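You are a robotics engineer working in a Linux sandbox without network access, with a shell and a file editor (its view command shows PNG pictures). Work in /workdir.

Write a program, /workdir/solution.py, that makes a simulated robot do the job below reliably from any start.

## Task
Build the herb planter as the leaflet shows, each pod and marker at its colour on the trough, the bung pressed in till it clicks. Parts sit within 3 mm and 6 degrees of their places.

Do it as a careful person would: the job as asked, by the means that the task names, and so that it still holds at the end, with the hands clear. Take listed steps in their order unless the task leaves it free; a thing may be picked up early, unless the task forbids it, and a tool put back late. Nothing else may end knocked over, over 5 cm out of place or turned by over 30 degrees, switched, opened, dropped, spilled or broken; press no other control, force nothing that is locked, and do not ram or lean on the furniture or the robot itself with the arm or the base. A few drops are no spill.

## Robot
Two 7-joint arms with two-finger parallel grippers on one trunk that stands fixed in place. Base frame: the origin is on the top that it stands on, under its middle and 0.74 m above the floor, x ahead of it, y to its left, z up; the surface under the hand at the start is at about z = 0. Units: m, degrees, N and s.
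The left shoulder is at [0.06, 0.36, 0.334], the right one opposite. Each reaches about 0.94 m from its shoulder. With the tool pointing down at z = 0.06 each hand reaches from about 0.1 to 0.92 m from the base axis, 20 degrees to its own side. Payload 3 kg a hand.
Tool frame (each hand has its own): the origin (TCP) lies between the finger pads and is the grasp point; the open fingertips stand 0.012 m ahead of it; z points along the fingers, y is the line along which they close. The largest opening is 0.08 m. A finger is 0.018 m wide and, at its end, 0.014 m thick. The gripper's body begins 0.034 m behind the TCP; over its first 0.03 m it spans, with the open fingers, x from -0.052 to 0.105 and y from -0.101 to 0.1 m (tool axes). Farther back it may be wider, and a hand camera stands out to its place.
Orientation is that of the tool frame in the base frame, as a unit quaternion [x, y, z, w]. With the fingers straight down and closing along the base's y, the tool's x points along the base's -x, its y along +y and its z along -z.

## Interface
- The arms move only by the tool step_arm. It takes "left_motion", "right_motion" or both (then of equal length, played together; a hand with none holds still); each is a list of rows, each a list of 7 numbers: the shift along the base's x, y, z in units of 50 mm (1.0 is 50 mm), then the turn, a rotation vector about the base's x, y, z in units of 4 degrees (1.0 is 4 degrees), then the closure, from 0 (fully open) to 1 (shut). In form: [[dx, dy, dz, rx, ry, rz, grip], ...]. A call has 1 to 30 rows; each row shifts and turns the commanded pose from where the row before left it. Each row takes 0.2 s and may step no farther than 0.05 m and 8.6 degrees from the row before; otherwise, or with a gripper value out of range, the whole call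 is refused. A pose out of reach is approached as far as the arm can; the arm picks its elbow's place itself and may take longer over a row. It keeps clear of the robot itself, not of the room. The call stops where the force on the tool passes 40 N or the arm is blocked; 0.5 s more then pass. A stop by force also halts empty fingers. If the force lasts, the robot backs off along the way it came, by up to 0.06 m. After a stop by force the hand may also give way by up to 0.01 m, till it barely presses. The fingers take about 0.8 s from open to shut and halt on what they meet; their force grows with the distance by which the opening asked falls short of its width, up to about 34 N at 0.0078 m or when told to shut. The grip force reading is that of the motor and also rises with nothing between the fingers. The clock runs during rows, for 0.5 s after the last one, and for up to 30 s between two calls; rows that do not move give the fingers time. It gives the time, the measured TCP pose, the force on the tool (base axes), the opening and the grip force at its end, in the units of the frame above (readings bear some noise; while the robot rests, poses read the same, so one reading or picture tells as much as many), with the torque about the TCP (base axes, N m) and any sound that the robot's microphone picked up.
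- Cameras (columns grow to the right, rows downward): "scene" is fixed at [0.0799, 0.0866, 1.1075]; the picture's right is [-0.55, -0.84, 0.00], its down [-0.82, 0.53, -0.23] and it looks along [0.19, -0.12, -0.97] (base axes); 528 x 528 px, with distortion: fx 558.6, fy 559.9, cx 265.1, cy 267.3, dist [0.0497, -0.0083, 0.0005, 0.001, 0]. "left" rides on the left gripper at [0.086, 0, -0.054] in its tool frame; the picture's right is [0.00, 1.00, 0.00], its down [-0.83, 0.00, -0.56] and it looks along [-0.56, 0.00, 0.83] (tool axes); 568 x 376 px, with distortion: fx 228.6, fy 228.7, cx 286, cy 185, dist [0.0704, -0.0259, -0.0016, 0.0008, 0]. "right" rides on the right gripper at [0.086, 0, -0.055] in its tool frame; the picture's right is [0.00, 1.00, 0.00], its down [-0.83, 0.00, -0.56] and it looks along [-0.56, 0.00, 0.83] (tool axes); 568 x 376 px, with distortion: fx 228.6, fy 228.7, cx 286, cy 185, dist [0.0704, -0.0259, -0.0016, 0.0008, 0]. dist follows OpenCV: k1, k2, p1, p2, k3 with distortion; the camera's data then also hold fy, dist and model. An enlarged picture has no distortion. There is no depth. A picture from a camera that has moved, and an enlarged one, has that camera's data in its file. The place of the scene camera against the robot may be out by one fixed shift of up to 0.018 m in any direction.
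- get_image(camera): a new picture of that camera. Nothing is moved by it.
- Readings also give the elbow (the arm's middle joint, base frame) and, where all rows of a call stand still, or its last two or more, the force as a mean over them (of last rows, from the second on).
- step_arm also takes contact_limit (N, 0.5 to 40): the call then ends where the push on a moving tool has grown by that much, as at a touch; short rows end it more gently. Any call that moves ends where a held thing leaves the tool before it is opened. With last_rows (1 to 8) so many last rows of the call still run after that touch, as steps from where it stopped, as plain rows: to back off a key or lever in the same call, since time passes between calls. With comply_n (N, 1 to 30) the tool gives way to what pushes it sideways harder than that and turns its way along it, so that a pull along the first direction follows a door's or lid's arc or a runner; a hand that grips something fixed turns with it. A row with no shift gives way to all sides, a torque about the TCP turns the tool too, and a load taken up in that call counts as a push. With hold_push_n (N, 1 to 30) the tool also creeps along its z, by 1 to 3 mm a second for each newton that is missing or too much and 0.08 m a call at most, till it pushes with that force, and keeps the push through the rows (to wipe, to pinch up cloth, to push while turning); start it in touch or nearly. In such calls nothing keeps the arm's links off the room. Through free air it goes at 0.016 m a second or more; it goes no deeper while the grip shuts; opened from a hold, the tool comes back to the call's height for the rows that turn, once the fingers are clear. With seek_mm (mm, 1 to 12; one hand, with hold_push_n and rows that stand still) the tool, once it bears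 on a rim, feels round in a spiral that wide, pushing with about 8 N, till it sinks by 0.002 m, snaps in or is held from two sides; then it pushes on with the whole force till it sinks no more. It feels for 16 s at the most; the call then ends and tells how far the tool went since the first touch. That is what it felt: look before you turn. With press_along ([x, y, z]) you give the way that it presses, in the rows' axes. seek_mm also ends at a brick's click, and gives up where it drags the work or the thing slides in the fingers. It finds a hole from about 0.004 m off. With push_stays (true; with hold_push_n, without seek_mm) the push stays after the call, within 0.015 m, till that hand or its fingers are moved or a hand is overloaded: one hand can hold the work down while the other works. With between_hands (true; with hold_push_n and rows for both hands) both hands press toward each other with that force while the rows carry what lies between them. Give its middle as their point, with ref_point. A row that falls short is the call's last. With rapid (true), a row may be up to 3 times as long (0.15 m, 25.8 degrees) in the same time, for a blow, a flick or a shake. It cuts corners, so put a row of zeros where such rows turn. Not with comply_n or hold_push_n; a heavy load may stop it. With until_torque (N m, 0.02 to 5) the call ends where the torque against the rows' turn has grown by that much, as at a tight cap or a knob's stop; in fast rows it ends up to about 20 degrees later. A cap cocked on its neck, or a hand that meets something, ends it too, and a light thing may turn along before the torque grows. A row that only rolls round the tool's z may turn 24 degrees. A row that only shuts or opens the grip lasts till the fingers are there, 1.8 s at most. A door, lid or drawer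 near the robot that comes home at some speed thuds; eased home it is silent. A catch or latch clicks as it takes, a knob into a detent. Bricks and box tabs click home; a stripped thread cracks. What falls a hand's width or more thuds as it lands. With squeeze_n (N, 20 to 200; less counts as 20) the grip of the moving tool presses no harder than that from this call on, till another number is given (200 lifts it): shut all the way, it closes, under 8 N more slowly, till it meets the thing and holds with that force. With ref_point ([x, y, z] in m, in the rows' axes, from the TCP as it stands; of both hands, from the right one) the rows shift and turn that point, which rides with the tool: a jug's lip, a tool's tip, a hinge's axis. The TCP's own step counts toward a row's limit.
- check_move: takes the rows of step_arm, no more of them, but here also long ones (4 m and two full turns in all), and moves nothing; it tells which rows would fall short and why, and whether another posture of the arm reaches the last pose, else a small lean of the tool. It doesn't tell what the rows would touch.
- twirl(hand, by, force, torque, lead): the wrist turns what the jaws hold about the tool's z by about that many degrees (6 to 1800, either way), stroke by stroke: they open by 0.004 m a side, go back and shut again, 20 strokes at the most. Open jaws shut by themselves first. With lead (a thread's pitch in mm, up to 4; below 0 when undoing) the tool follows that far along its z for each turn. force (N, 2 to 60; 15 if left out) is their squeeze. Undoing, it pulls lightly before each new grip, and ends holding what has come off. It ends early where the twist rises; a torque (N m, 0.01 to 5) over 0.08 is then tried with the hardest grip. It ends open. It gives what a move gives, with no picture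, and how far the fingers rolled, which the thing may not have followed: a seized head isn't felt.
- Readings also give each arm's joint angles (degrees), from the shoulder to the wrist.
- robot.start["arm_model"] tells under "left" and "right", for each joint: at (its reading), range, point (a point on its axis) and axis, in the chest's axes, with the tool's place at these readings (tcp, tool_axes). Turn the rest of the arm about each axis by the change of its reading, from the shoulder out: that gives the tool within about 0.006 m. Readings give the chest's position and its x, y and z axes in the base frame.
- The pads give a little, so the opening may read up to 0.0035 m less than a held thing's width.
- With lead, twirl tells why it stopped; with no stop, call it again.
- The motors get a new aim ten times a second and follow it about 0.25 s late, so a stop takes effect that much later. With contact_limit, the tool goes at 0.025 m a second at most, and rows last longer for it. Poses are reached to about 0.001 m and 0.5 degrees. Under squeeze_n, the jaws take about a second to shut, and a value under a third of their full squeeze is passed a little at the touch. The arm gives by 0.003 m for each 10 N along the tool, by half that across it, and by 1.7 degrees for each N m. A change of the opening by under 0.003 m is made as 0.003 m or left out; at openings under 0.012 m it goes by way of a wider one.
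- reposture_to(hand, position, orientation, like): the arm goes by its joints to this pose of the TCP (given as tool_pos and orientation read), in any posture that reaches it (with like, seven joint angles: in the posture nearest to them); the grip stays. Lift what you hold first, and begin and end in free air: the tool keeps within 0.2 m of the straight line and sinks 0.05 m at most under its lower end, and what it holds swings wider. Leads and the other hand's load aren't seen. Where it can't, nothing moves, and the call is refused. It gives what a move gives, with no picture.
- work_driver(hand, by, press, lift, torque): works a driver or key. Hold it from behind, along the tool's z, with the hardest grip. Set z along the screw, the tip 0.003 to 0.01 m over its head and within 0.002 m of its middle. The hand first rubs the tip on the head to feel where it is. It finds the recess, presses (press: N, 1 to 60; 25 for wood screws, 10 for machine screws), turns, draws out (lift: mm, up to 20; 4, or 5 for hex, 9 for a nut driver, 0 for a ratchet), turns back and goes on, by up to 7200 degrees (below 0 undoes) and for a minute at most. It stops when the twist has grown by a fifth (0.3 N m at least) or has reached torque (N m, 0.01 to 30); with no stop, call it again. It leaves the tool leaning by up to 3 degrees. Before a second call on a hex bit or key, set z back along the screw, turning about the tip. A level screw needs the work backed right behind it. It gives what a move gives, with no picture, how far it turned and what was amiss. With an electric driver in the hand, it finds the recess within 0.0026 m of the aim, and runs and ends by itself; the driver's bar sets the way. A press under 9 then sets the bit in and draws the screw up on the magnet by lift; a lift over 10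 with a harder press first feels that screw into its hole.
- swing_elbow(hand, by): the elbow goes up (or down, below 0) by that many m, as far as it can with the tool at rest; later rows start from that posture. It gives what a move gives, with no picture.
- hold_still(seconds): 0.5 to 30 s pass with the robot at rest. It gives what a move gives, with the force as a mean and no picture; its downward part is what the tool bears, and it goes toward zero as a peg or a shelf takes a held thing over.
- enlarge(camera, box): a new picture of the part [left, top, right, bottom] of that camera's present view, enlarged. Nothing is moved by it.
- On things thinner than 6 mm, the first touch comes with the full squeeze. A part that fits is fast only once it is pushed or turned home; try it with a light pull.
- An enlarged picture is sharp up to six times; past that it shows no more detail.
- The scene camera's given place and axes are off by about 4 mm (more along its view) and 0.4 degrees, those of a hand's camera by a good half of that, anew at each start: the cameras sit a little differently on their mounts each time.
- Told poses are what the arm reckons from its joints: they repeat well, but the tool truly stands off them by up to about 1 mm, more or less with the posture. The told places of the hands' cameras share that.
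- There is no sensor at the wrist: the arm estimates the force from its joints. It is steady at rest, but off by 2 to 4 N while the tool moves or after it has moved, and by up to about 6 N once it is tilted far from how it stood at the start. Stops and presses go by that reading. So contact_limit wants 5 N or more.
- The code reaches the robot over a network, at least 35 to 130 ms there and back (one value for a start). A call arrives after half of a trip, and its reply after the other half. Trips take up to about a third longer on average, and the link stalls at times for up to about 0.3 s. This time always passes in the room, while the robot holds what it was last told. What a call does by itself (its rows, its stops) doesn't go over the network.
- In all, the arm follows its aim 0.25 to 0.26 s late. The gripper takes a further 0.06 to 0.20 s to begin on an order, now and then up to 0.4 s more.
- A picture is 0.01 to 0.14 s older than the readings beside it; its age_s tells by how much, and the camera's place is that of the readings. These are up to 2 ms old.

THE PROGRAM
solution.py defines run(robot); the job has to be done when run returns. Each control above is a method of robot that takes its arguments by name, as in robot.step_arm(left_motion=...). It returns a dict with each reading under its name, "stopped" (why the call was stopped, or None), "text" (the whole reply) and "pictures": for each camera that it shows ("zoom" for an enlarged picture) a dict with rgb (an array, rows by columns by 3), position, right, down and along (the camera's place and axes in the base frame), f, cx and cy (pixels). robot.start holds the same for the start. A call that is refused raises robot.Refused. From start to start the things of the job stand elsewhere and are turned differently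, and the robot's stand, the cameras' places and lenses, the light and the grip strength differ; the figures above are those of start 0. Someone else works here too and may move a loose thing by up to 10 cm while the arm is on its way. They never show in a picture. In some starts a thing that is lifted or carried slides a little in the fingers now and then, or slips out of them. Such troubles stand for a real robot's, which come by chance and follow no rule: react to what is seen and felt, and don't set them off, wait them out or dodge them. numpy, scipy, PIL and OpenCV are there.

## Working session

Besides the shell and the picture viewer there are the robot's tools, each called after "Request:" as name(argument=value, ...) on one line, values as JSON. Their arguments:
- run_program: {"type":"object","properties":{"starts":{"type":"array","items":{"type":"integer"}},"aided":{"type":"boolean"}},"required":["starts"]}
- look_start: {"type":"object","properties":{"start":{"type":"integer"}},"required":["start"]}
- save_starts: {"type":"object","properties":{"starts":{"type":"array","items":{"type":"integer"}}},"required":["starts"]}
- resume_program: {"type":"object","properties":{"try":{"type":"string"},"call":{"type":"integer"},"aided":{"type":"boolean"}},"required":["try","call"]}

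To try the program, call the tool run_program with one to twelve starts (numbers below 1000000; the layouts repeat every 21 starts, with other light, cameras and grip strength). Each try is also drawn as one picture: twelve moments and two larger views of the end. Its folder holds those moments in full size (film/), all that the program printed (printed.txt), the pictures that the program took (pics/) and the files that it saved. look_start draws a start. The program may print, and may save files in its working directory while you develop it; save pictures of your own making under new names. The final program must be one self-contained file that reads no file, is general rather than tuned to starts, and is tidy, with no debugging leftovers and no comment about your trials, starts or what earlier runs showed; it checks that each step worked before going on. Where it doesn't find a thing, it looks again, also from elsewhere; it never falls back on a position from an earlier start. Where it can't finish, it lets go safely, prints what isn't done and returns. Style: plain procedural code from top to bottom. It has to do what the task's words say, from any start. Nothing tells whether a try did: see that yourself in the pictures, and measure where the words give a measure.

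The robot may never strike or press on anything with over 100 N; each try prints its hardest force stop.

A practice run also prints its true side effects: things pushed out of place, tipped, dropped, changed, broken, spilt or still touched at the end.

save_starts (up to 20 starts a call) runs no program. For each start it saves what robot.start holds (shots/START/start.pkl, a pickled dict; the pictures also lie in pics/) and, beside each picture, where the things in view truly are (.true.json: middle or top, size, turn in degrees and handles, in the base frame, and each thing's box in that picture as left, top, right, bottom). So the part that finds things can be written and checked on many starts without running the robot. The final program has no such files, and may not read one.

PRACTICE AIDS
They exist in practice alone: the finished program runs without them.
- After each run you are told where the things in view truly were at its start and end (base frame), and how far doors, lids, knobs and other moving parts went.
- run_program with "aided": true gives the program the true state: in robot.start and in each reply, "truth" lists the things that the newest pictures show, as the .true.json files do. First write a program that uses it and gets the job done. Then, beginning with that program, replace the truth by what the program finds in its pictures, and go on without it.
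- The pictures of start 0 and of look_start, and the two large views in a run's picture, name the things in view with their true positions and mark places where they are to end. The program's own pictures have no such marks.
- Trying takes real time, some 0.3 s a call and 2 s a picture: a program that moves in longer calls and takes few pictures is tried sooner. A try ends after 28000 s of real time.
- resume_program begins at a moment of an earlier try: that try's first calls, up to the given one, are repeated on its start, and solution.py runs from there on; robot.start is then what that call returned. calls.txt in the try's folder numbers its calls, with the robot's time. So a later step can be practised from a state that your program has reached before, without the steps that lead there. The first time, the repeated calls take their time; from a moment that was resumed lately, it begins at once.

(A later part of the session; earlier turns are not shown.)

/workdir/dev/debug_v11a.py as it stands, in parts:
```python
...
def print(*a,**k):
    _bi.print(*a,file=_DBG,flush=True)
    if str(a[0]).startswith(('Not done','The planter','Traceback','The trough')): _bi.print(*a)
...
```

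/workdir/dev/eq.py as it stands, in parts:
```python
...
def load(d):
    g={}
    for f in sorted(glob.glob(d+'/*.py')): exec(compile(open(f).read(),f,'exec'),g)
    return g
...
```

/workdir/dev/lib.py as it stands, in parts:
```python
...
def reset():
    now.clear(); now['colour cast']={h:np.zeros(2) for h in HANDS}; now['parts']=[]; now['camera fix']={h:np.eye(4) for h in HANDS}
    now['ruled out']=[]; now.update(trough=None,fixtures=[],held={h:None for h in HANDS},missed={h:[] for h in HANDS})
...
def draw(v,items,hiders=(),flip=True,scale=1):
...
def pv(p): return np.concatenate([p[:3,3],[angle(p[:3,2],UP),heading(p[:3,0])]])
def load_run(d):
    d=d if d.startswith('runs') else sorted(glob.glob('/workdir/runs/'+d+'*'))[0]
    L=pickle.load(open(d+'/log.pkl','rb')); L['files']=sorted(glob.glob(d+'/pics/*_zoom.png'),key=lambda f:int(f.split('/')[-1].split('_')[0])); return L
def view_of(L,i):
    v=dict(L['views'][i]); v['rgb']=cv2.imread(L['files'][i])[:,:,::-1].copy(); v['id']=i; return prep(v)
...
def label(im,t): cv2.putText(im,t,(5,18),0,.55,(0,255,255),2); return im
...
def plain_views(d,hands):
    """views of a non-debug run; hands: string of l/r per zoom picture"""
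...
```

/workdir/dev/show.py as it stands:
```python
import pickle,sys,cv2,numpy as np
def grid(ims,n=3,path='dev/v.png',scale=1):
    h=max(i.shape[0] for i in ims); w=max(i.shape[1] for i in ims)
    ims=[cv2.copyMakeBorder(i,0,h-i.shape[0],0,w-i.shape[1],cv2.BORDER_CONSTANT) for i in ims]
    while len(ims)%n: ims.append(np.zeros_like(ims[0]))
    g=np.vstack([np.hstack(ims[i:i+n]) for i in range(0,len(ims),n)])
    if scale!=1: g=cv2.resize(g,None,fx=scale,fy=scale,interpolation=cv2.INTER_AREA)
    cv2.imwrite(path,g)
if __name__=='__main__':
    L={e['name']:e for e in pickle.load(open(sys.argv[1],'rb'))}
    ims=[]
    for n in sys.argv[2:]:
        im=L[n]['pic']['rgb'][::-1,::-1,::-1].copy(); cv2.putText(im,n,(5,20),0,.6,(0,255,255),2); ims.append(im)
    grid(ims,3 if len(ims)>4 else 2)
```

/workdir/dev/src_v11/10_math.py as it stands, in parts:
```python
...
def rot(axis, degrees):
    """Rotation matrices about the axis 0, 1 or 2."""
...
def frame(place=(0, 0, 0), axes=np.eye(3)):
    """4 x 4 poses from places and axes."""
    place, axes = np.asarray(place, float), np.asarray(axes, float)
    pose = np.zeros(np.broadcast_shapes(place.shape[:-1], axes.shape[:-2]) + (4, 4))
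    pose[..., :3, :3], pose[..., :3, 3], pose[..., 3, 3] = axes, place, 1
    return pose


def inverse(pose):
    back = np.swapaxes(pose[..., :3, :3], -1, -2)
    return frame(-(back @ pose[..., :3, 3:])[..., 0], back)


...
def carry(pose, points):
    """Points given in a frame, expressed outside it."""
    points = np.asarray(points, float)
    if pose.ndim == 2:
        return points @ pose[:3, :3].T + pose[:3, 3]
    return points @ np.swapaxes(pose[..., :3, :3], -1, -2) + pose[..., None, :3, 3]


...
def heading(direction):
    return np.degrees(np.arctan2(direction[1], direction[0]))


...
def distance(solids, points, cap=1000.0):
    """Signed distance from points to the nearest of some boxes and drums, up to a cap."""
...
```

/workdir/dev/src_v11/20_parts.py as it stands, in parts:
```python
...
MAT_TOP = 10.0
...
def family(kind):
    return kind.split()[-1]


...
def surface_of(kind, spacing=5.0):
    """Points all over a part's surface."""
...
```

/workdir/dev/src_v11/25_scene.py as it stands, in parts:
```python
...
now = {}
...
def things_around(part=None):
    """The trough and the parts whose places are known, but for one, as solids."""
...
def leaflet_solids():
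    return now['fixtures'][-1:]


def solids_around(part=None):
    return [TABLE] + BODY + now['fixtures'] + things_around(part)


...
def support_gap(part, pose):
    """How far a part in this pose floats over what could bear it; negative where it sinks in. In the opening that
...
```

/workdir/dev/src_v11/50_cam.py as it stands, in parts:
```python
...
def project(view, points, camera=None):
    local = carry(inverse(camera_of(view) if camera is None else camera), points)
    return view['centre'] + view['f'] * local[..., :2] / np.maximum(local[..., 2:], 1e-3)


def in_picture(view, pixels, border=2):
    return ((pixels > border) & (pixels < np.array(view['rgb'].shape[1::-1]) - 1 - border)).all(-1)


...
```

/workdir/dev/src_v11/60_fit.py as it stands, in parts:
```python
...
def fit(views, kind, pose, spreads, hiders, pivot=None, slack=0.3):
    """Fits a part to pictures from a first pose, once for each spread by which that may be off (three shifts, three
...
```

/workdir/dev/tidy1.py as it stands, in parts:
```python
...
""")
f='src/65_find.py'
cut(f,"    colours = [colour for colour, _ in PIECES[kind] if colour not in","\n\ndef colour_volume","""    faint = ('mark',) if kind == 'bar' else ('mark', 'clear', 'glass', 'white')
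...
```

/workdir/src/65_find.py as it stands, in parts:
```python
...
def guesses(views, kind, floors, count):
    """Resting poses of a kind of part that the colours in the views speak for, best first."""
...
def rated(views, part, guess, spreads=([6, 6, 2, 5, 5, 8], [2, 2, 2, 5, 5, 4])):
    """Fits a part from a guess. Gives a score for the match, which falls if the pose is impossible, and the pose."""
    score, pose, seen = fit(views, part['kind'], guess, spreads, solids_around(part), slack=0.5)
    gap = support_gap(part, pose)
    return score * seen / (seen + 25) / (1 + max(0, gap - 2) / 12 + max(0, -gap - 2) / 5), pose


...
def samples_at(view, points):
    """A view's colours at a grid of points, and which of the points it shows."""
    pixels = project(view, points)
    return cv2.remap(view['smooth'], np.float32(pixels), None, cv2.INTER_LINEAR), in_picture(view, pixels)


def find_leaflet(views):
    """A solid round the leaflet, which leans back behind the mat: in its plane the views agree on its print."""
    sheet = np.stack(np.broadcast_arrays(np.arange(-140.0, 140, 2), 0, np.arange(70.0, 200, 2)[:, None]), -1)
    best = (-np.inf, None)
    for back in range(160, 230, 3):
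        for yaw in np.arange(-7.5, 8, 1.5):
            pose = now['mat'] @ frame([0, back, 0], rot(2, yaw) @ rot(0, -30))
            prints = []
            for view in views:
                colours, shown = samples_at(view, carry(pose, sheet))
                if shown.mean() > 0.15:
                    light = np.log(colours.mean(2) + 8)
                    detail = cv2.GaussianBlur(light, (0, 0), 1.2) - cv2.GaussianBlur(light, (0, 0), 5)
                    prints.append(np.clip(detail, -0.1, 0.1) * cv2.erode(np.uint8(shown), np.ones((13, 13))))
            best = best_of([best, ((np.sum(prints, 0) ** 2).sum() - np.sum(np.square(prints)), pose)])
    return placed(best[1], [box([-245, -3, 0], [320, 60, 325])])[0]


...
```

```bash
cd /workdir; head -30 runs/075_start183/debug.txt | cut -c1-260; cat dev/tail.py
```

```text
[   0   0]    margins [(-9, [685.0, -75.0, 160.0])] own 14
[ 200  26] survey ['green', 'purple', 'yellow'] [ 328.88 -170.28   -1.64    0.05  -92.37] {'left': array([-0.01,  0.01]), 'right': array([-0.03,  0.01])} {'left': array([ 1.6 ,  0.34, -2.23, -0.03, -0.07,  0.19]), 'right': array([ 2.57, -0.93, -3.94,  0.2 , -0
    plate 0.68 | basket 0.52 | basket 0.43 | basket LOST | green pod 0.46 | purple pod 0.47 | yellow pod 0.66 | dome 0.54 t11 | dome 0.51 | dome 0.43 t41 | green marker 0.68 | purple marker 0.65 | yellow marker 0.60 | bung 0.55 | tube 0.41 | float 0.74 | post 
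[ 200  26] == plate: left cost 11 lean 0 yaw 178 at [ 215. -166.    8.    0.  -92.]  (0s)
[ 226  27]    refit 0.75 (was 0.68) [-0.39  0.11 -0.78] tilt 0.1 free 0.75/0.3
[ 231  28]    refit 0.75 (was 0.68) [-0.01 -0.08  0.09] tilt 0.1 free 0.75/0.3
[ 240  28]    held 23.2 [-0.01  0.13 -1.02 -0.05  0.03  0.15]
[ 244  30]    in hand 0.65 bottom [-0.13 -0.14  0.01] top [-0.05 -0.17  0.01] turn [-0.09 -0.27 -0.04] 
[ 244  30]    trough 0.63 [ 0.1  -0.4  -0.72  0.03]
[ 249  32]    in hand 0.69 bottom [ 0.35 -0.06 -0.28] top [ 0.29 -0.03 -0.28] turn [0.11 0.2  0.19] 
[ 249  32]    trough 0.65 [ 0.01 -0.04  0.24  0.03]
[ 259  32]    sink left -0.0 F [-0.7  1.7  3.9] off [ 0.01 -0.01] at [-0.26  7.52 66.03] open 23.2
[ 264  33]    trough 0.68 [-0.05 -0.32  0.05  0.04]
[ 264  33]    confirm 0.74 [ 0.26 -0.2  -0.5  -0.26  0.02 -0.03] 
[ 264  33] == basket: right cost 11 lean 8 yaw 167 at [ 344. -435.    8.    0.   62.]  (2s)
[ 278  34]    refit 0.49 (was 0.43) [-0.79  0.21  0.64] tilt 0.1 free 0.49/1.1
[ 283  35]    refit 0.52 (was 0.43) [-0.03 -0.08 -0.24] tilt 0.1 free 0.52/0.7
[ 291  35]    held 50.0 [-0.02  0.07  0.06  0.07  0.13  0.25]
[ 295  37]    in hand 0.48 bottom [0.66 0.08 0.16] top [ 0.74 -0.07  0.18] turn [-0.16 -0.09 -0.02] 
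[ 295  37]    trough 0.77 [-0.24 -0.04 -0.1  -0.07]
[ 299  39]    in hand 0.45 bottom [ 0.12 -0.03 -0.01] top [ 0.11  0.31 -0.01] turn [0.35 0.01 0.05] 
[ 299  39]    trough 0.79 [ 0.25 -0.12  0.44  0.01]
[ 306  39]      stopped: stopped in row 27 (right hand): touch 
[ 306  39]    sink left 0.8 F [-0.4  2.1 -1. ] off [0.4  0.01] at [-66.02   8.24  35.77] open 50.0
[ 310  40]    trough 0.72 [ 0.24 -0.32 -0.12  0.02]
[ 310  40]    confirm 0.51 [-0.06  0.53 -0.02 -0.2  -0.22  0.  ] 
[ 310  40] == basket: left cost 26 lean 22 yaw 29 at [ 218. -420.    8.    0.   14.]  (6s)
[ 333  41]    refit 0.44 (was 0.52) [ 0.03 -0.39  0.69] tilt 0.0 free 0.44/0.1
[ 338  42]    refit 0.52 (was 0.52) [-0.26 -0.03 -0.48] tilt 0.0 free 0.52/0.4
[ 347  42]    held 51.2 [ 0.47  0.15 -0.27  0.14 -0.3   0.04]


# ======== development logging
import pickle as _pk, time as _tm, traceback as _tb
np.set_printoptions(precision=2,suppress=True,linewidth=190)
import builtins as _bi
_DBG=open('debug.txt','w')
def print(*a,**k):
    _bi.print(*a,file=_DBG,flush=True)
    if str(a[0]).startswith(('Not done','The planter','Traceback','The trough')): _bi.print(*a)
_LOG={'views':[],'fits':[],'events':[]}
_LOUD=[False]; _KEYS=set()
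def _t(): return '[%4d %3d]'%(now['readings'].get('t',0),len(_LOG['views']))
def _pv(p): return np.concatenate([p[:3,3],[tilt_of(p),heading(p[:3,0])]])
def _d(a,b): return np.concatenate([(inverse(a)@b)[:3,3],Rotation.from_matrix((inverse(a)@b)[:3,:3]).as_rotvec(degrees=True)])
def _state(): return {k:_pk.loads(_pk.dumps(now.get(k))) for k in ('parts','mat','trough','fixtures','camera fix','colour cast','ruled out')}
def _wrap(name,before=None,after=None):
    f=globals()[name]
    def g(*a,**k):
        c=before(*a,**k) if before else None
        r=f(*a,**k)
        if after: after(r,c,*a,**k)
        return r
    globals()[name]=g
def _photo(v,c,*a):
    v['id']=len(_LOG['views']); _LOG['views'].append({k:x for k,x in v.items() if k not in('rgb','smooth')})
_wrap('photograph',after=_photo)
def _note(r,c,reply):
    s={k:v for k,v in reply.items() if k not in _KEYS and not k.startswith('stopped in')} if _KEYS and 'left_tool_pos' in reply else None
    if not _KEYS: _KEYS.update(reply); _KEYS.update(['stopped','text','pictures','truth','stops so far']+[h+x for h in HANDS for x in ('_mean force'," joints allow a turn about the tool's z of")])
    if reply.get('stopped') or s: print(_t(),'     stopped:',str(reply.get('stopped')).replace('the force on the tool changed by as much as was asked','touch').split('; the commanded')[0][:160],s or '')
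    if 'text' in reply: _LOG['events'].append((len(_LOG['views']),reply['text'],reply.get('truth')))
_wrap('note',after=_note)
def _ev(tag,part,views,**k): _LOG['fits'].append(dict(tag=tag,kind=part['kind'],pose=part['pose'],idx=[p is part for p in now['parts']].index(True),views=[v['id'] for v in views],state=_state(),**k))
def _survey(r,c):
    if now['trough'] is None: return print('survey failed')
    print(_t(),'survey',r,_pv(now['trough']),now['colour cast'],{h:_d(np.eye(4),now['camera fix'][h]) for h in HANDS})
    print('   ',' | '.join('%s %s'%(p['kind'],'LOST' if p['pose'] is None else '%.2f'%p['score']+(' t%d'%tilt_of(p['pose']) if tilt_of(p['pose'])>2 else '')) for p in now['parts'])); _LOG['world']=_state()
_wrap('survey',after=_survey)
_wrap('plan_step',before=lambda s,p:_tm.process_time(),after=lambda r,c,s,p:print(_t(),'== %s: %s cost %.0f lean %.0f yaw %.0f at %s %s (%.0fs)'%(r['part']['kind'],r['hand'],r['cost'],angle(r['tool'][:3,2],-UP),heading(r['tool'][:3,0]),_pv(r['part']['pose']).round(),'' if r['goal']['step'] else 'STAGE',_tm.process_time()-c) if r else '== NO PLAN'))
def _cred(r,c,views,part,score,pose):
    if r: part['score']=score
_wrap('credible',after=_cred)
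_wrap('search',before=lambda p:print(_t(),'search',p['kind'],p['last pose'] is not None and p['last pose'][:3,3]),after=lambda r,c,p:print(_t(),'  found',r and (_pv(p['pose']),'%.2f'%p['score'])))
def _stood(r,c,views,part,score,pose):
    if _LOUD[0]: print(_t(),'   refit %.2f (was %.2f)'%(r[0],part['score']),(r[1]-part['pose'])[:3,3],'tilt %.1f free %.2f/%.1f'%(tilt_of(r[1]),score,tilt_of(pose))); _ev('refit',dict.__call__(part) if 0 else part,views,result=r)
_wrap('grounded',after=_stood)
_r0=refit
def refit(*a):
    _LOUD[0]=True
    try: return _r0(*a)
    finally: _LOUD[0]=False
_wrap('take',after=lambda r,c,plan:print(_t(),'   held %.1f'%plan['part']['width'],_d(inverse(plan['hold']['tool']),plan['part']['in hand'])))
def _lih(r,c,h,views):
    p=now['held'][h]; k=p['kind']; b=np.array([[0,0,0.],[0,0,corners_of(k)[-1,2]]]); d=carry(p['in hand'],b)-carry(c,b)
    print(_t(),'   in hand %.2f bottom %s top %s turn %s'%(_F[-7],d[0],d[1],turn_between(c,p['in hand'])),'SLID' if any(_O[-2:]) else ''); _ev('hand',p,views,prior=c,hand=h)
_wrap('look_in_hand',before=lambda h,v:now['held'][h]['in hand'],after=_lih)
_wrap('track_trough',before=lambda v,p:now['trough'],after=lambda r,c,v,p:(print(_t(),'   trough %.2f'%_S[0],_d(c,now['trough'])[[0,1,2,5]]),_ev('trough',p,v,result=(0,now['trough']),prior=c)))
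def _sink(r,c,h,b):
    p=now['held'][h]; print(_t(),'   sink left %.1f'%r,'F',reading(h,'contact_force'),'off',tool_of(h)[:2,3]-b[:2],'at',carry(inverse(now['trough']),(tool_of(h)@p['in hand'])[:3,3]) if p else '','open %.1f'%opening_of(h))
_wrap('sink',before=lambda h,b:tool_of(h),after=_sink)
def _play(r,c,h,rows,**o):
    if 'hold_push_n' in o or o.get('contact_limit',0)>20: print(_t(),'   push moved',(tool_of(h)-c)[:3,3],'F',reading(h,'contact_force'))
_wrap('play',before=lambda h,*a,**o:tool_of(h),after=_play)
_S=[0]
_F=[]; _O=[0]
_wrap('fit',after=lambda r,c,*a,**k:(_S.__setitem__(0,r[0]),_F.append(r[0])))
_wrap('outdoes',after=lambda r,c,*a:_O.append(r))
_wrap('examine',before=lambda p:(_pv(p['pose']),p['score']),after=lambda r,c,p:print(_t(),'  examine',p['kind'],c[0].round(),'%.2f'%c[1],'->',r and (_pv(p['pose']).round(),'%.2f'%p['score'])))
_wrap('seated_pose',after=lambda r,c,v,p:(print(_t(),'   confirm %.2f'%r[0],_d(p['pose'],r[1]),'' if sits_at(p['seat'],r[1]) else 'OFF'),_ev('confirm',p,v,result=r)))
_wrap('set_down',before=lambda h:print(_t(),'set down'))
_wrap('regain_trough',before=lambda h:print(_t(),'regain'),after=lambda r,c,h:print(_t(),'  trough now',_pv(now['trough'])))
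_run=run
def run(robot):
    try: _run(robot)
    except Exception: _tb.print_exc(); print(_tb.format_exc())
    finally:
        _LOG['end']=_state(); _pk.dump(_LOG,open('log.pkl','wb')); print('cpu %.0f'%_tm.process_time())

_wrap('glide',after=lambda r,c,h,t:print(_t(),'   glide',t[-1][:3,3]))
_wrap('reposture',after=lambda r,c,h,q:(not r or np.abs(q-joints_of(h)).max()>20) and print(_t(),'   reposture',r,q.round(),joints_of(h).round()))
def _save(step):
    s={k:v for k,v in now.items() if k not in('robot','lens')}; s['readings']={k:v for k,v in now['readings'].items() if k not in('pictures','truth','text')}
    s['lens']={h:dict(now['lens'][h],rgb=now['lens'][h]['rgb'].shape) for h in HANDS}
    _LOG.setdefault('saves',[]).append((step,_pk.dumps(s),dict(SEAT_HEIGHTS)))
_wrap('try_step',before=_save)
def _marg(r,c,h,ends,sc):
    low=[(round(float(m)),s[0][1][:3,3].round().tolist()) for m,s in r['margins'] if m<8]
    if low or r['own margin']<0: print(_t(),'   margins',low,'own %.0f'%r['own margin'])
_wrap('with_margins',after=_marg)
_wrap('joint_route',after=lambda r,c,h,a,b,s:r is None and print(_t(),'   NO ROUTE',h,a.round(),b.round()))
_wrap('doubt',before=lambda f:print(_t(),'LOOK OVER',f,(tool_of('left')@MOUNT['left'])[:3,3]))
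```

```bash
cd /workdir; cat > dev/t183b.py <<'E'
exec(open('/workdir/dev/lib.py').read())
L=load_run('075_start183'); reset(); now.update(pickle.loads(pickle.dumps(L['world'])))
for p in now['parts']:
    if family(p['kind']) in('basket','dome','bung'): print(p['kind'],p['pose'] is not None and pv(p['pose']),p.get('score'))
sh,at,size=now['fixtures'][-1]; print('leaflet',carry(inverse(now['mat']),at[:3,3]),heading((inverse(now['mat'])@at)[:3,0]),size)
V=[view_of(L,i) for i in range(26)]
part=[p for p in now['parts'] if p['pose'] is None][0]
true=frame([461,-394,10])
print('gap',support_gap(part,true),'leaf',distance(leaflet_solids(),carry(true,surface_of('basket'))).min(),'things',distance(things_around(part),carry(true,surface_of('basket'))).min())
print(rated(V,part,true)[0], fit(V,'basket',true,[[3,3,1,1,1,1]],[],slack=.5)[::2], fit(V,'basket',true,[[3,3,1,1,1,1]],solids_around(part),slack=.5)[::2])
for s,t,p in guesses(V,'basket',(0,MAT_TOP),6): print(round(s,2),t,pv(p),round(rated(V,part,p)[0],2))
ims=[]
for v in V:
    px=project(v,true[:3,3]+[0,0,30])
    if in_picture(v,px,10):
        im=draw(v,[(p['kind'],p['pose']) for p in now['parts'] if p['kind']=='dome'],flip=False,scale=2)
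        c=carry(at,np.array([[x,-size[1],z] for x in np.linspace(-1,1,120)*size[0] for z in (-size[2],)]+[[x*size[0],-size[1],z] for x in (-1,1) for z in np.linspace(-1,1,80)*size[2]]))
        for a in project(v,c)*2:
            if abs(a).max()<5000: cv2.circle(im,(int(a[0]),int(a[1])),1,(0,255,255),-1)
        im=cv2.copyMakeBorder(im,200,200,200,200,0); x,y=(px*2+200).astype(int); ims.append(label(im[y-150:y+150,x-150:x+150][::-1,::-1].copy(),str(v['id'])))
grid(ims[:12],4)
E
export OMP_NUM_THREADS=1 OPENBLAS_NUM_THREADS=1; python3 dev/t183b.py
```

```text
basket [ 217.53 -419.72    7.98    0.02   13.94] 0.5186166093714762
basket [ 344.09 -434.8     8.06    0.02   61.79] 0.432452114251705
basket False None
dome [ 455.32 -569.45    7.98   11.15   30.43] 0.5437942964965761
dome [ 230.79 -532.56    7.84    0.01   25.27] 0.5106699837651396
dome [346.03 427.97  19.47  41.31 179.63] 0.4265882770113541
bung [ 213.57 -351.48    8.7     0.02  113.66] 0.5486164667123451
leaflet [ 51.01 263.13 126.48] -7.500000000000004 [282.5  31.5 162.5]
gap -17.824812 leaf -17.824812 things 27.820456
0.13337117421799405 (np.float64(0.5553669907939844), 1074) (np.float64(0.5805481918260551), 955)
0.51 80 [ 57.62 -40.21  27.35  80.   160.  ] 0.03
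0.48 180 [ 66.24 -15.87  65.   180.     0.  ] 0.02
0.48 0 [ 63.24 -17.13  10.     0.     0.  ] 0.03
0.46 180 [  42.24 -465.87   65.    180.      0.  ] 0.04
0.45 80 [  25.46 -483.22   27.35   80.    130.91] 0.02
0.43 80 [ 659.14 -513.35   27.35   80.   -170.91] 0.0
0.42 180 [ 636.24 -480.87   55.    180.      0.  ] 0.0
0.4 0 [ 654.24 -500.13    0.      0.      0.  ] 0.0
0.62 0 [ 207.24 -434.13    0.      0.      0.  ] 0.13
```

View /workdir/dev/v.png

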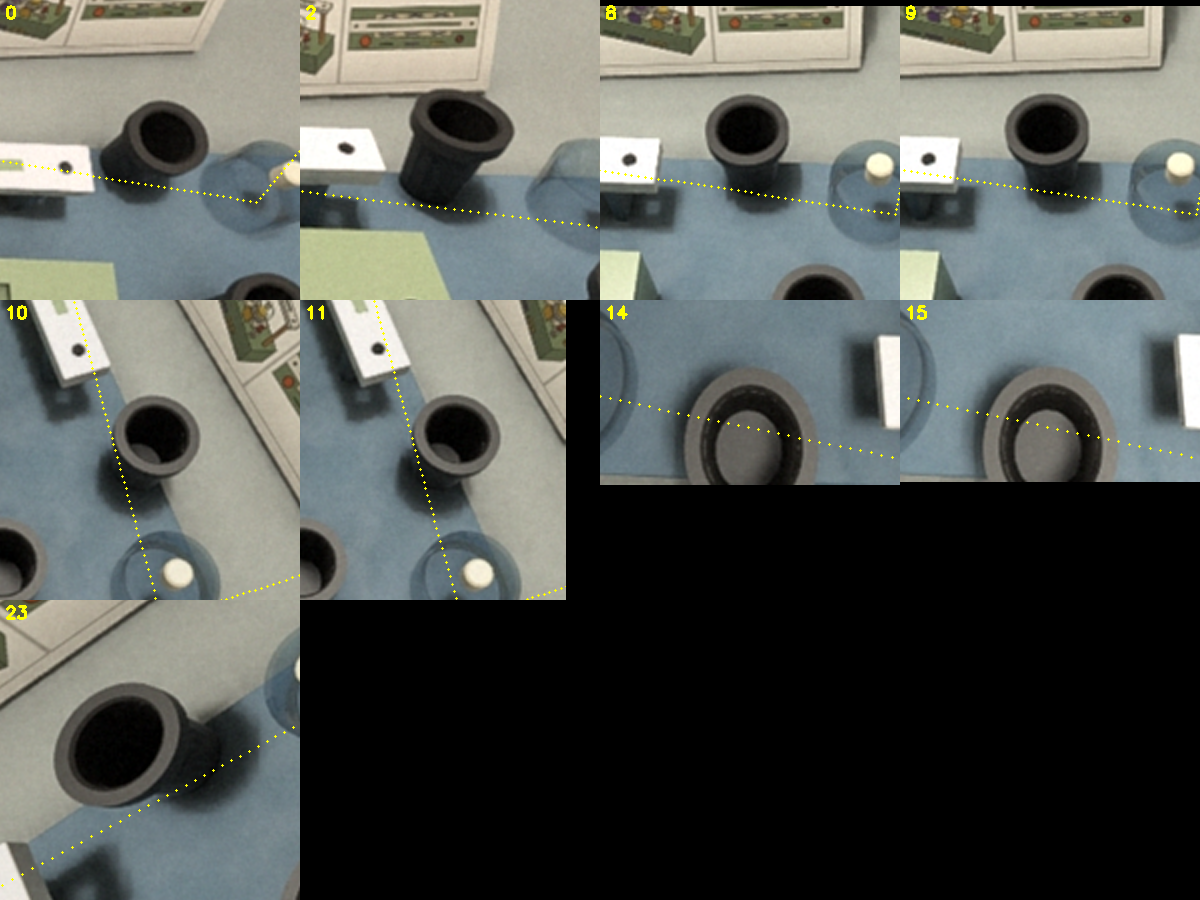

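```bash
cd /workdir; cat > dev/leaf_all.py <<'E'
exec(open('/workdir/dev/lib.py').read())
from collections import defaultdict
R=defaultdict(list)
for f in sorted(glob.glob('runs/0[4-7]*/log.pkl')):
    d=f[:-8]; s=int(d.split('start')[1])
    try: w=pickle.load(open(f,'rb')).get('world')
    except Exception: continue
    if not w or w['fixtures'] is None: continue
    sh,at,size=w['fixtures'][-1]
    if abs(size[0]-282.5)>1: continue
    p=inverse(w['mat'])@at@frame(-np.array([37.5,28.5,162.5]))
    R[s%21].append('%d:%.0f/%.1f'%(s,p[1,3],heading(p[:3,0])))
for k in sorted(R): print(k,' '.join(R[k]))
E
python3 dev/leaf_all.py
```

```text
0 315:190/-1.5
1 316:178/-1.5
2 317:181/0.0
3 150:190/-1.5 318:187/-1.5
4 46:184/-4.5 151:181/-4.5 172:184/-4.5 319:184/-4.5 193:181/-4.5
5 110:199/-3.0 320:199/-4.5 320:199/-3.0 194:199/-3.0
6 153:202/-4.5 300:202/-3.0 321:202/-4.5 321:199/-6.0 195:199/-6.0
7 112:184/-1.5 301:181/-4.5 196:181/-1.5
8 113:187/-3.0 155:187/-4.5 302:187/-3.0 197:187/-3.0
9 114:175/-3.0 156:178/-1.5 303:178/-1.5 177:178/-1.5 198:178/-1.5
10 115:202/0.0 136:202/0.0 304:202/0.0 199:199/-1.5
11 116:187/-1.5 137:190/-1.5 158:190/-1.5 305:190/-1.5 179:190/-1.5 200:190/-1.5
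12 117:190/0.0 138:187/0.0 159:187/-1.5 306:187/0.0 201:184/-1.5
13 118:184/1.5 139:184/1.5 307:181/-1.5 202:181/-1.5
14 119:181/-1.5 140:181/-1.5 161:181/-1.5 308:184/-1.5
15 120:211/4.5 141:214/3.0 309:214/3.0 183:163/-7.5
16 121:193/4.5 142:190/4.5 310:190/4.5 184:190/4.5
17 122:193/4.5 143:190/4.5 164:184/0.0 311:187/-0.0
18 123:187/-1.5 144:184/-3.0 165:184/-3.0 312:181/-3.0
19 145:181/-1.5 313:181/-1.5
20 146:172/1.5 314:166/-1.5
```

```bash
cd /workdir; cat > dev/leaf2.py <<'E'
exec(open('/workdir/dev/lib.py').read())
def landscape(views,low=70,high=200,half=140):
    sheet = np.stack(np.broadcast_arrays(np.arange(-half*1.0, half, 2), 0, np.arange(low*1.0, high, 2)[:, None]), -1)
    backs,yaws=np.arange(160,230,3),np.arange(-7.5,8,1.5)
    A=np.zeros((2,len(backs),len(yaws)))
    for i,back in enumerate(backs):
        for j,yaw in enumerate(yaws):
            pose = now['mat'] @ frame([0, back, 0], rot(2, yaw) @ rot(0, -30))
            prints={}
            for view in views:
                colours, shown = samples_at(view, carry(pose, sheet))
                if shown.mean() > 0.15:
                    light = np.log(colours.mean(2) + 8)
                    detail = cv2.GaussianBlur(light, (0, 0), 1.2) - cv2.GaussianBlur(light, (0, 0), 5)
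                    prints[view['id']]=np.clip(detail, -0.1, 0.1) * cv2.erode(np.uint8(shown), np.ones((13, 13)))
            P=list(prints.values()); A[0,i,j]=(np.sum(P,0)**2).sum()-np.sum(np.square(P))
            G=[sum(prints.get(k,0) for k in (a,a+1)) for a in range(0,len(views),2) if a in prints or a+1 in prints]
            A[1,i,j]=(np.sum(G,0)**2).sum()-np.sum(np.square(G))
    return backs,yaws,A
if __name__=='__main__':
  ims=[]
  for r in ('075_start183','057_start141','075_start193'):
    L=load_run(r); reset(); now.update(pickle.loads(pickle.dumps(L['world']))); V=[view_of(L,i) for i in range(16)]
    for low in (70,15):
        b,y,A=landscape(V,low)
        for a in A:
            i,j=np.unravel_index(a.argmax(),a.shape); print(r,low,b[i],y[j],'max %.1f median %.1f std %.1f'%(a.max(),np.median(a),a.std()))
            ims.append(cv2.applyColorMap(cv2.resize(np.uint8((a-a.min())/np.ptp(a)*255),None,fx=12,fy=8,interpolation=0),cv2.COLORMAP_JET))
  grid(ims,4)
  L=load_run('075_start183'); reset(); now.update(pickle.loads(pickle.dumps(L['world']))); V=[view_of(L,i) for i in range(16)]
  pose = now['mat'] @ frame([0, 213, 0], rot(2, 3) @ rot(0, -30)); sheet = np.stack(np.broadcast_arrays(np.arange(-260., 340, 2), 0, np.arange(330., -20, -2)[:, None]), -1)
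  out=[]
  for v in V:
    c,s=samples_at(v,carry(pose,sheet))
    if s.mean()>.03: im=np.uint8(c*s[...,None])[:,:,::-1].copy(); cv2.rectangle(im,(60,65),(200,130),(0,0,255)); out.append(label(im,str(v['id'])))
  a=cv2.imread('dev/v.png'); grid(out,2); b=cv2.imread('dev/v.png'); grid([a,b],2)
E
export OMP_NUM_THREADS=1 OPENBLAS_NUM_THREADS=1; time python3 dev/leaf2.py
```

```text
075_start183 70 163 -7.5 max 96.9 median 69.8 std 16.6
075_start183 70 211 3.0 max 78.9 median 30.6 std 14.5
075_start183 15 211 4.5 max 776.1 median 360.2 std 197.5
075_start183 15 211 4.5 max 679.6 median 257.1 std 209.3
057_start141 70 214 3.0 max 186.6 median 97.4 std 27.4
057_start141 70 214 3.0 max 150.5 median 33.9 std 33.4
057_start141 15 214 4.5 max 881.8 median 383.8 std 206.7
057_start141 15 214 4.5 max 764.0 median 256.5 std 214.7
075_start193 70 181 -4.5 max 331.4 median 128.1 std 90.9
075_start193 70 181 -4.5 max 293.7 median 96.8 std 78.4
075_start193 15 181 -3.0 max 1321.4 median 560.8 std 349.1
075_start193 15 181 -3.0 max 1188.8 median 449.4 std 326.8
real	0m20.871s
user	0m20.683s
sys	0m0.172s
```

View /workdir/dev/v.png

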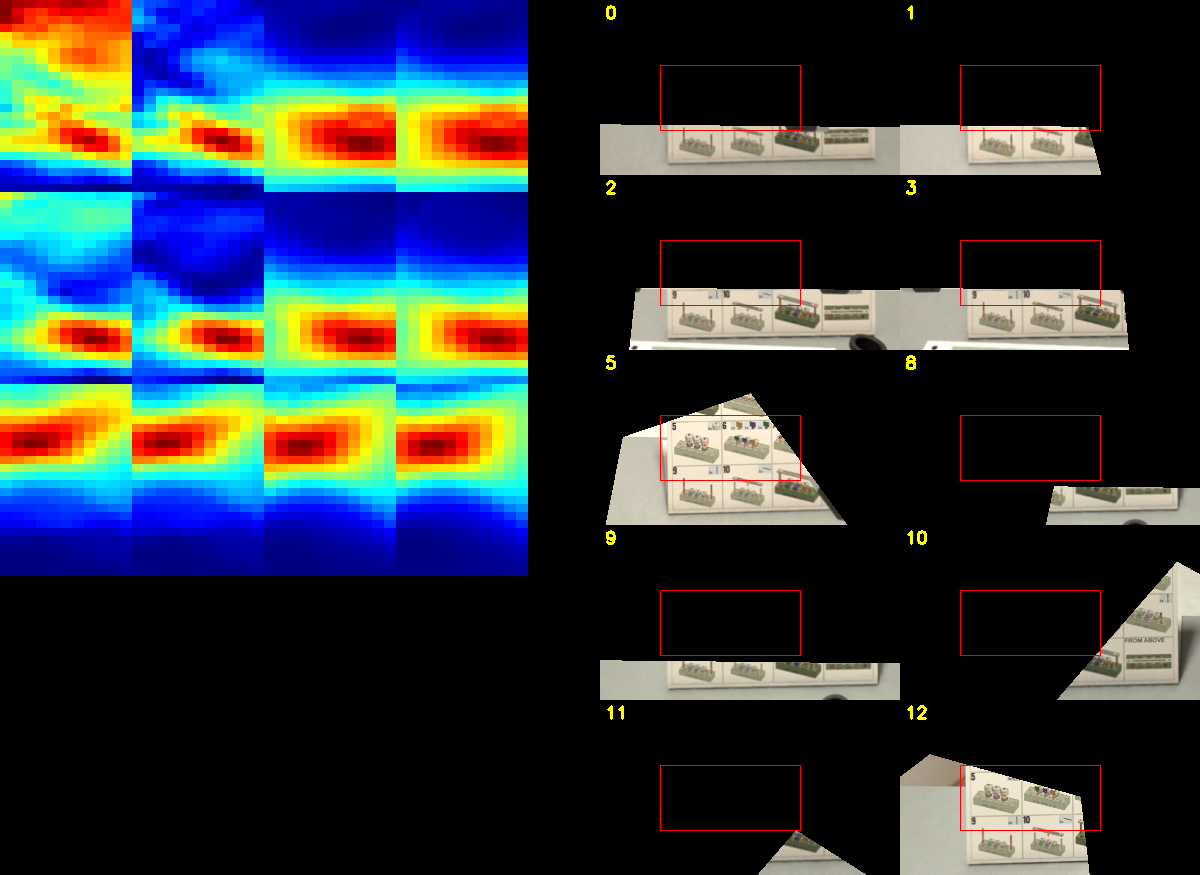

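```bash
cd /workdir; python3 - <<'E'
p='src/65_find.py'; s=open(p).read()
old="np.arange(-140.0, 140, 2), 0, np.arange(70.0, 200, 2)[:, None]), -1)"
assert old in s
s=s.replace(old,"np.arange(-140.0, 240, 2), 0, np.arange(10.0, 160, 2)[:, None]), -1)")
open(p,'w').write(s)
E
cat > dev/leaf3.py <<'E'
exec(open('/workdir/dev/lib.py').read())
D={}
for k in (0,1): D.update(pickle.load(open('dev/lab%d.pkl'%k,'rb')))
for d,e in list(D.items())[int(sys.argv[1])::2]:
    reset(); now.update({'trough':e['trough'],'mat':e['trough'],'camera fix':e['fix'],'colour cast':e['cast']})
    V=plain_views(d,'llllllllrrrrrrrr'); s=int(d.split('start')[1])
    sh,at,size=find_leaflet(V); p=inverse(now['mat'])@at@frame(-np.array([37.5,28.5,162.5]))
    print(s%21,s,'%.0f %.1f'%(p[1,3],heading(p[:3,0])),flush=True)
E
export OMP_NUM_THREADS=1 OPENBLAS_NUM_THREADS=1; (python3 dev/leaf3.py 0 > /tmp/leaf0.txt; python3 dev/leaf3.py 1 > /tmp/leaf1.txt) > /dev/null 2>&1 &
for s in 4 25 46 67 88 109 130 151 172 319 193; do for d in runs/0*_start$s; do f=$d/debug.txt; [ -f $f ] || f=$d/printed.txt; grep -H "== bung" $f | head -2 | cut -c6-130; done; done; grep -n "bung" runs/075_start193/debug.txt | head -8 | cut -c1-330; grep -n -A14 "== tube" runs/075_start193/debug.txt | head -5; grep -A22 "== bung" runs/075_start193/debug.txt | head -24 | cut -c1-330
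```

```text
032_start25/debug.txt:[ 767 129] == bung: left cost 70 lean 27 yaw 74 at [ 117. -250.   20.  180. -147.] STAGE (67s)
032_start25/debug.txt:[ 808 130] == bung: right cost 75 lean 60 yaw -108 at [ 117. -250.   20.  180.  177.] STAGE (36s)
034_start46/debug.txt:[ 751 127] == bung: left cost 71 lean 30 yaw 82 at [ 117. -250.   21.  180.   22.] STAGE (28s)
034_start46/debug.txt:[ 821 131] == bung: right cost 27 lean 45 yaw 150 at [ 339. -354.   25.   90.   60.]  (1s)
035_start67/debug.txt:[ 724 120] == bung: left cost 71 lean 30 yaw 73 at [ 117. -250.   22.  180.  148.] STAGE (38s)
035_start67/debug.txt:[ 767 121] == bung: left cost 71 lean 30 yaw 36 at [ 119. -252.   21.  180.  171.] STAGE (32s)
035_start88/debug.txt:[ 730 118] == bung: right cost 71 lean 60 yaw -112 at [ 118. -249.   23.  180.   38.] STAGE (40s)
035_start88/debug.txt:[ 819 123] == bung: right cost 29 lean 38 yaw -90 at [ 348. -370.   26.   90. -180.]  (3s)
057_start151/debug.txt:[ 735 120] == bung: left cost 72 lean 30 yaw 57 at [ 117. -252.   20.  180.   27.] STAGE (34s)
057_start151/debug.txt:[ 827 127] == bung: right cost 27 lean 53 yaw 120 at [ 303. -411.   23.   90.   30.]  (1s)
060_start172/debug.txt:[1157 172] == bung: left cost 96 lean 30 yaw 55 at [ 117. -251.   20.  180.   10.] STAGE (27s)
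060_start172/debug.txt:[1228 176] == bung: right cost 41 lean 54 yaw 42 at [ 253. -411.   23.   90.  -30.]  (47s)
072_start319/debug.txt:[ 797 124] == bung: left cost 94 lean 30 yaw 47 at [ 118. -251.   21.  180.   77.] STAGE (30s)
072_start319/debug.txt:[ 840 125] == bung: left cost 105 lean 30 yaw 70 at [ 117. -251.   22.  180.  145.] STAGE (32s)
075_start193/debug.txt:[ 779 119] == bung: left cost 95 lean 30 yaw 47 at [ 118. -251.   21.  180.  152.] STAGE (32s)
075_start193/debug.txt:[ 822 120] == bung: left cost 106 lean 30 yaw 72 at [ 118. -252.   21.  180.  177.] STAGE (30s)
3:    plate 0.62 | basket 0.54 | basket 0.45 | basket 0.38 | green pod 0.51 | purple pod 0.52 | yellow pod 0.56 | dome 0.60 | dome 0.58 | dome 0.55 t17 | green marker 0.58 | purple marker 0.62 | yellow marker 0.49 | bung 0.49 t179 | tube 0.41 | float 0.66 | post 0.78 | post 0.71 | bar 0.72
184:[ 779 119] == bung: left cost 95 lean 30 yaw 47 at [ 118. -251.   21.  180.  152.] STAGE (32s)
188:[ 822 120] == bung: left cost 106 lean 30 yaw 72 at [ 118. -252.   21.  180.  177.] STAGE (30s)
191:Setback: the fingers did not close on the bung.
192:[ 875 122] == bung: right cost 87 lean 60 yaw -108 at [ 118. -252.   21.  180. -168.] STAGE (32s)
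194:Setback: the bung has to be taken another way.
196:Setback: the bung cannot be taken as it seems to lie.
197:[ 922 123] search bung [ 113.45 -263.9    20.97]
162:[ 663 108] == tube: right cost 26 lean 15 yaw -52 at [215. 275.  10.   0. -37.] STAGE (25s)
163-[ 695 109]    refit 0.51 (was 0.41) [-0.13  1.04 -0.84] tilt 0.0 free 0.51/0.3
164-[ 700 110]    refit 0.59 (was 0.41) [ 0.17 -0.2   0.43] tilt 0.1 free 0.59/0.8
165-[ 708 110]    held 19.4 [ 0.33 -0.29  0.16 -0.21 -0.01 -0.07]
166-[ 713 111]    in hand 0.63 bottom [-0.02  0.75 -0.05] top [-0.11  0.66 -0.03] turn [-0.06  0.07  0.  ] 
[ 779 119] == bung: left cost 95 lean 30 yaw 47 at [ 118. -251.   21.  180.  152.] STAGE (32s)
[ 817 120]    refit 0.42 (was 0.49) [-0.93 -1.61 -0.06] tilt 180.0 free 0.42/179.2
[ 820 120]      stopped: None {'left hand out of reach, approached as far as the arm can': "row 11 (row 11: the arm would meet the robot's body; short by 0.004 m and 0.0 degrees)"}
Setback: the left hand was held up on its way down.
[ 822 120] == bung: left cost 106 lean 30 yaw 72 at [ 118. -252.   21.  180.  177.] STAGE (30s)
[ 858 121]    refit 0.43 (was 0.49) [ 0.32 -0.03  0.05] tilt 180.0 free 0.43/179.0
[ 863 122]    refit 0.44 (was 0.49) [0.17 0.12 0.23] tilt 180.0 free 0.44/179.5
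Setback: the fingers did not close on the bung.
[ 875 122] == bung: right cost 87 lean 60 yaw -108 at [ 118. -252.   21.  180. -168.] STAGE (32s)
[ 922 123]    refit 0.47 (was 0.49) [ -4.57 -11.79  -0.28] tilt 180.0 free 0.47/178.3
Setback: the bung has to be taken another way.
[ 922 123] == NO PLAN
Setback: the bung cannot be taken as it seems to lie.
[ 922 123] search bung [ 113.45 -263.9    20.97]
[ 968 125]    reposture True [  87.  -91.    0.  144.    2.   84. -119.] [-86. -75.  -2. 120.   8. 177.  74.]
[ 968 125]    margins [(-1, [-185.0, 0.0, 275.0]), (-24, [-220.0, 0.0, 775.0])] own 14
[ 990 127]   examine bung [ 113. -263.    5.    0. -171.] 0.41 -> (array([ 114., -266.,   21.,  180.,   51.]), '0.44')
[ 990 127]   found (array([ 113.52, -265.68,   21.45,  179.97,   50.71]), '0.44')
[ 990 127] == NO PLAN
Setback: the bung cannot be taken as it seems to lie.
[ 990 127] search bung [ 113.52 -265.68   21.45]
[1039 129]    reposture True [ 58. -84.  42. 129. -53. 125.  15.] [ 96. -50.  41. 123. -61. 161.  43.]
[1065 131]   examine bung [ 113. -263.   20.  177.   30.] 0.52 -> (array([ 114., -265.,   21.,  180.,   33.]), '0.43')
[1065 131]   found (array([ 113.69, -265.41,   21.4 ,  179.97,   33.19]), '0.43')
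```

```bash
cd /workdir; python3 dev/spot.py runs/075_start193 118,-252,10 r=70 s=200 to=1000
```

```text
37
```

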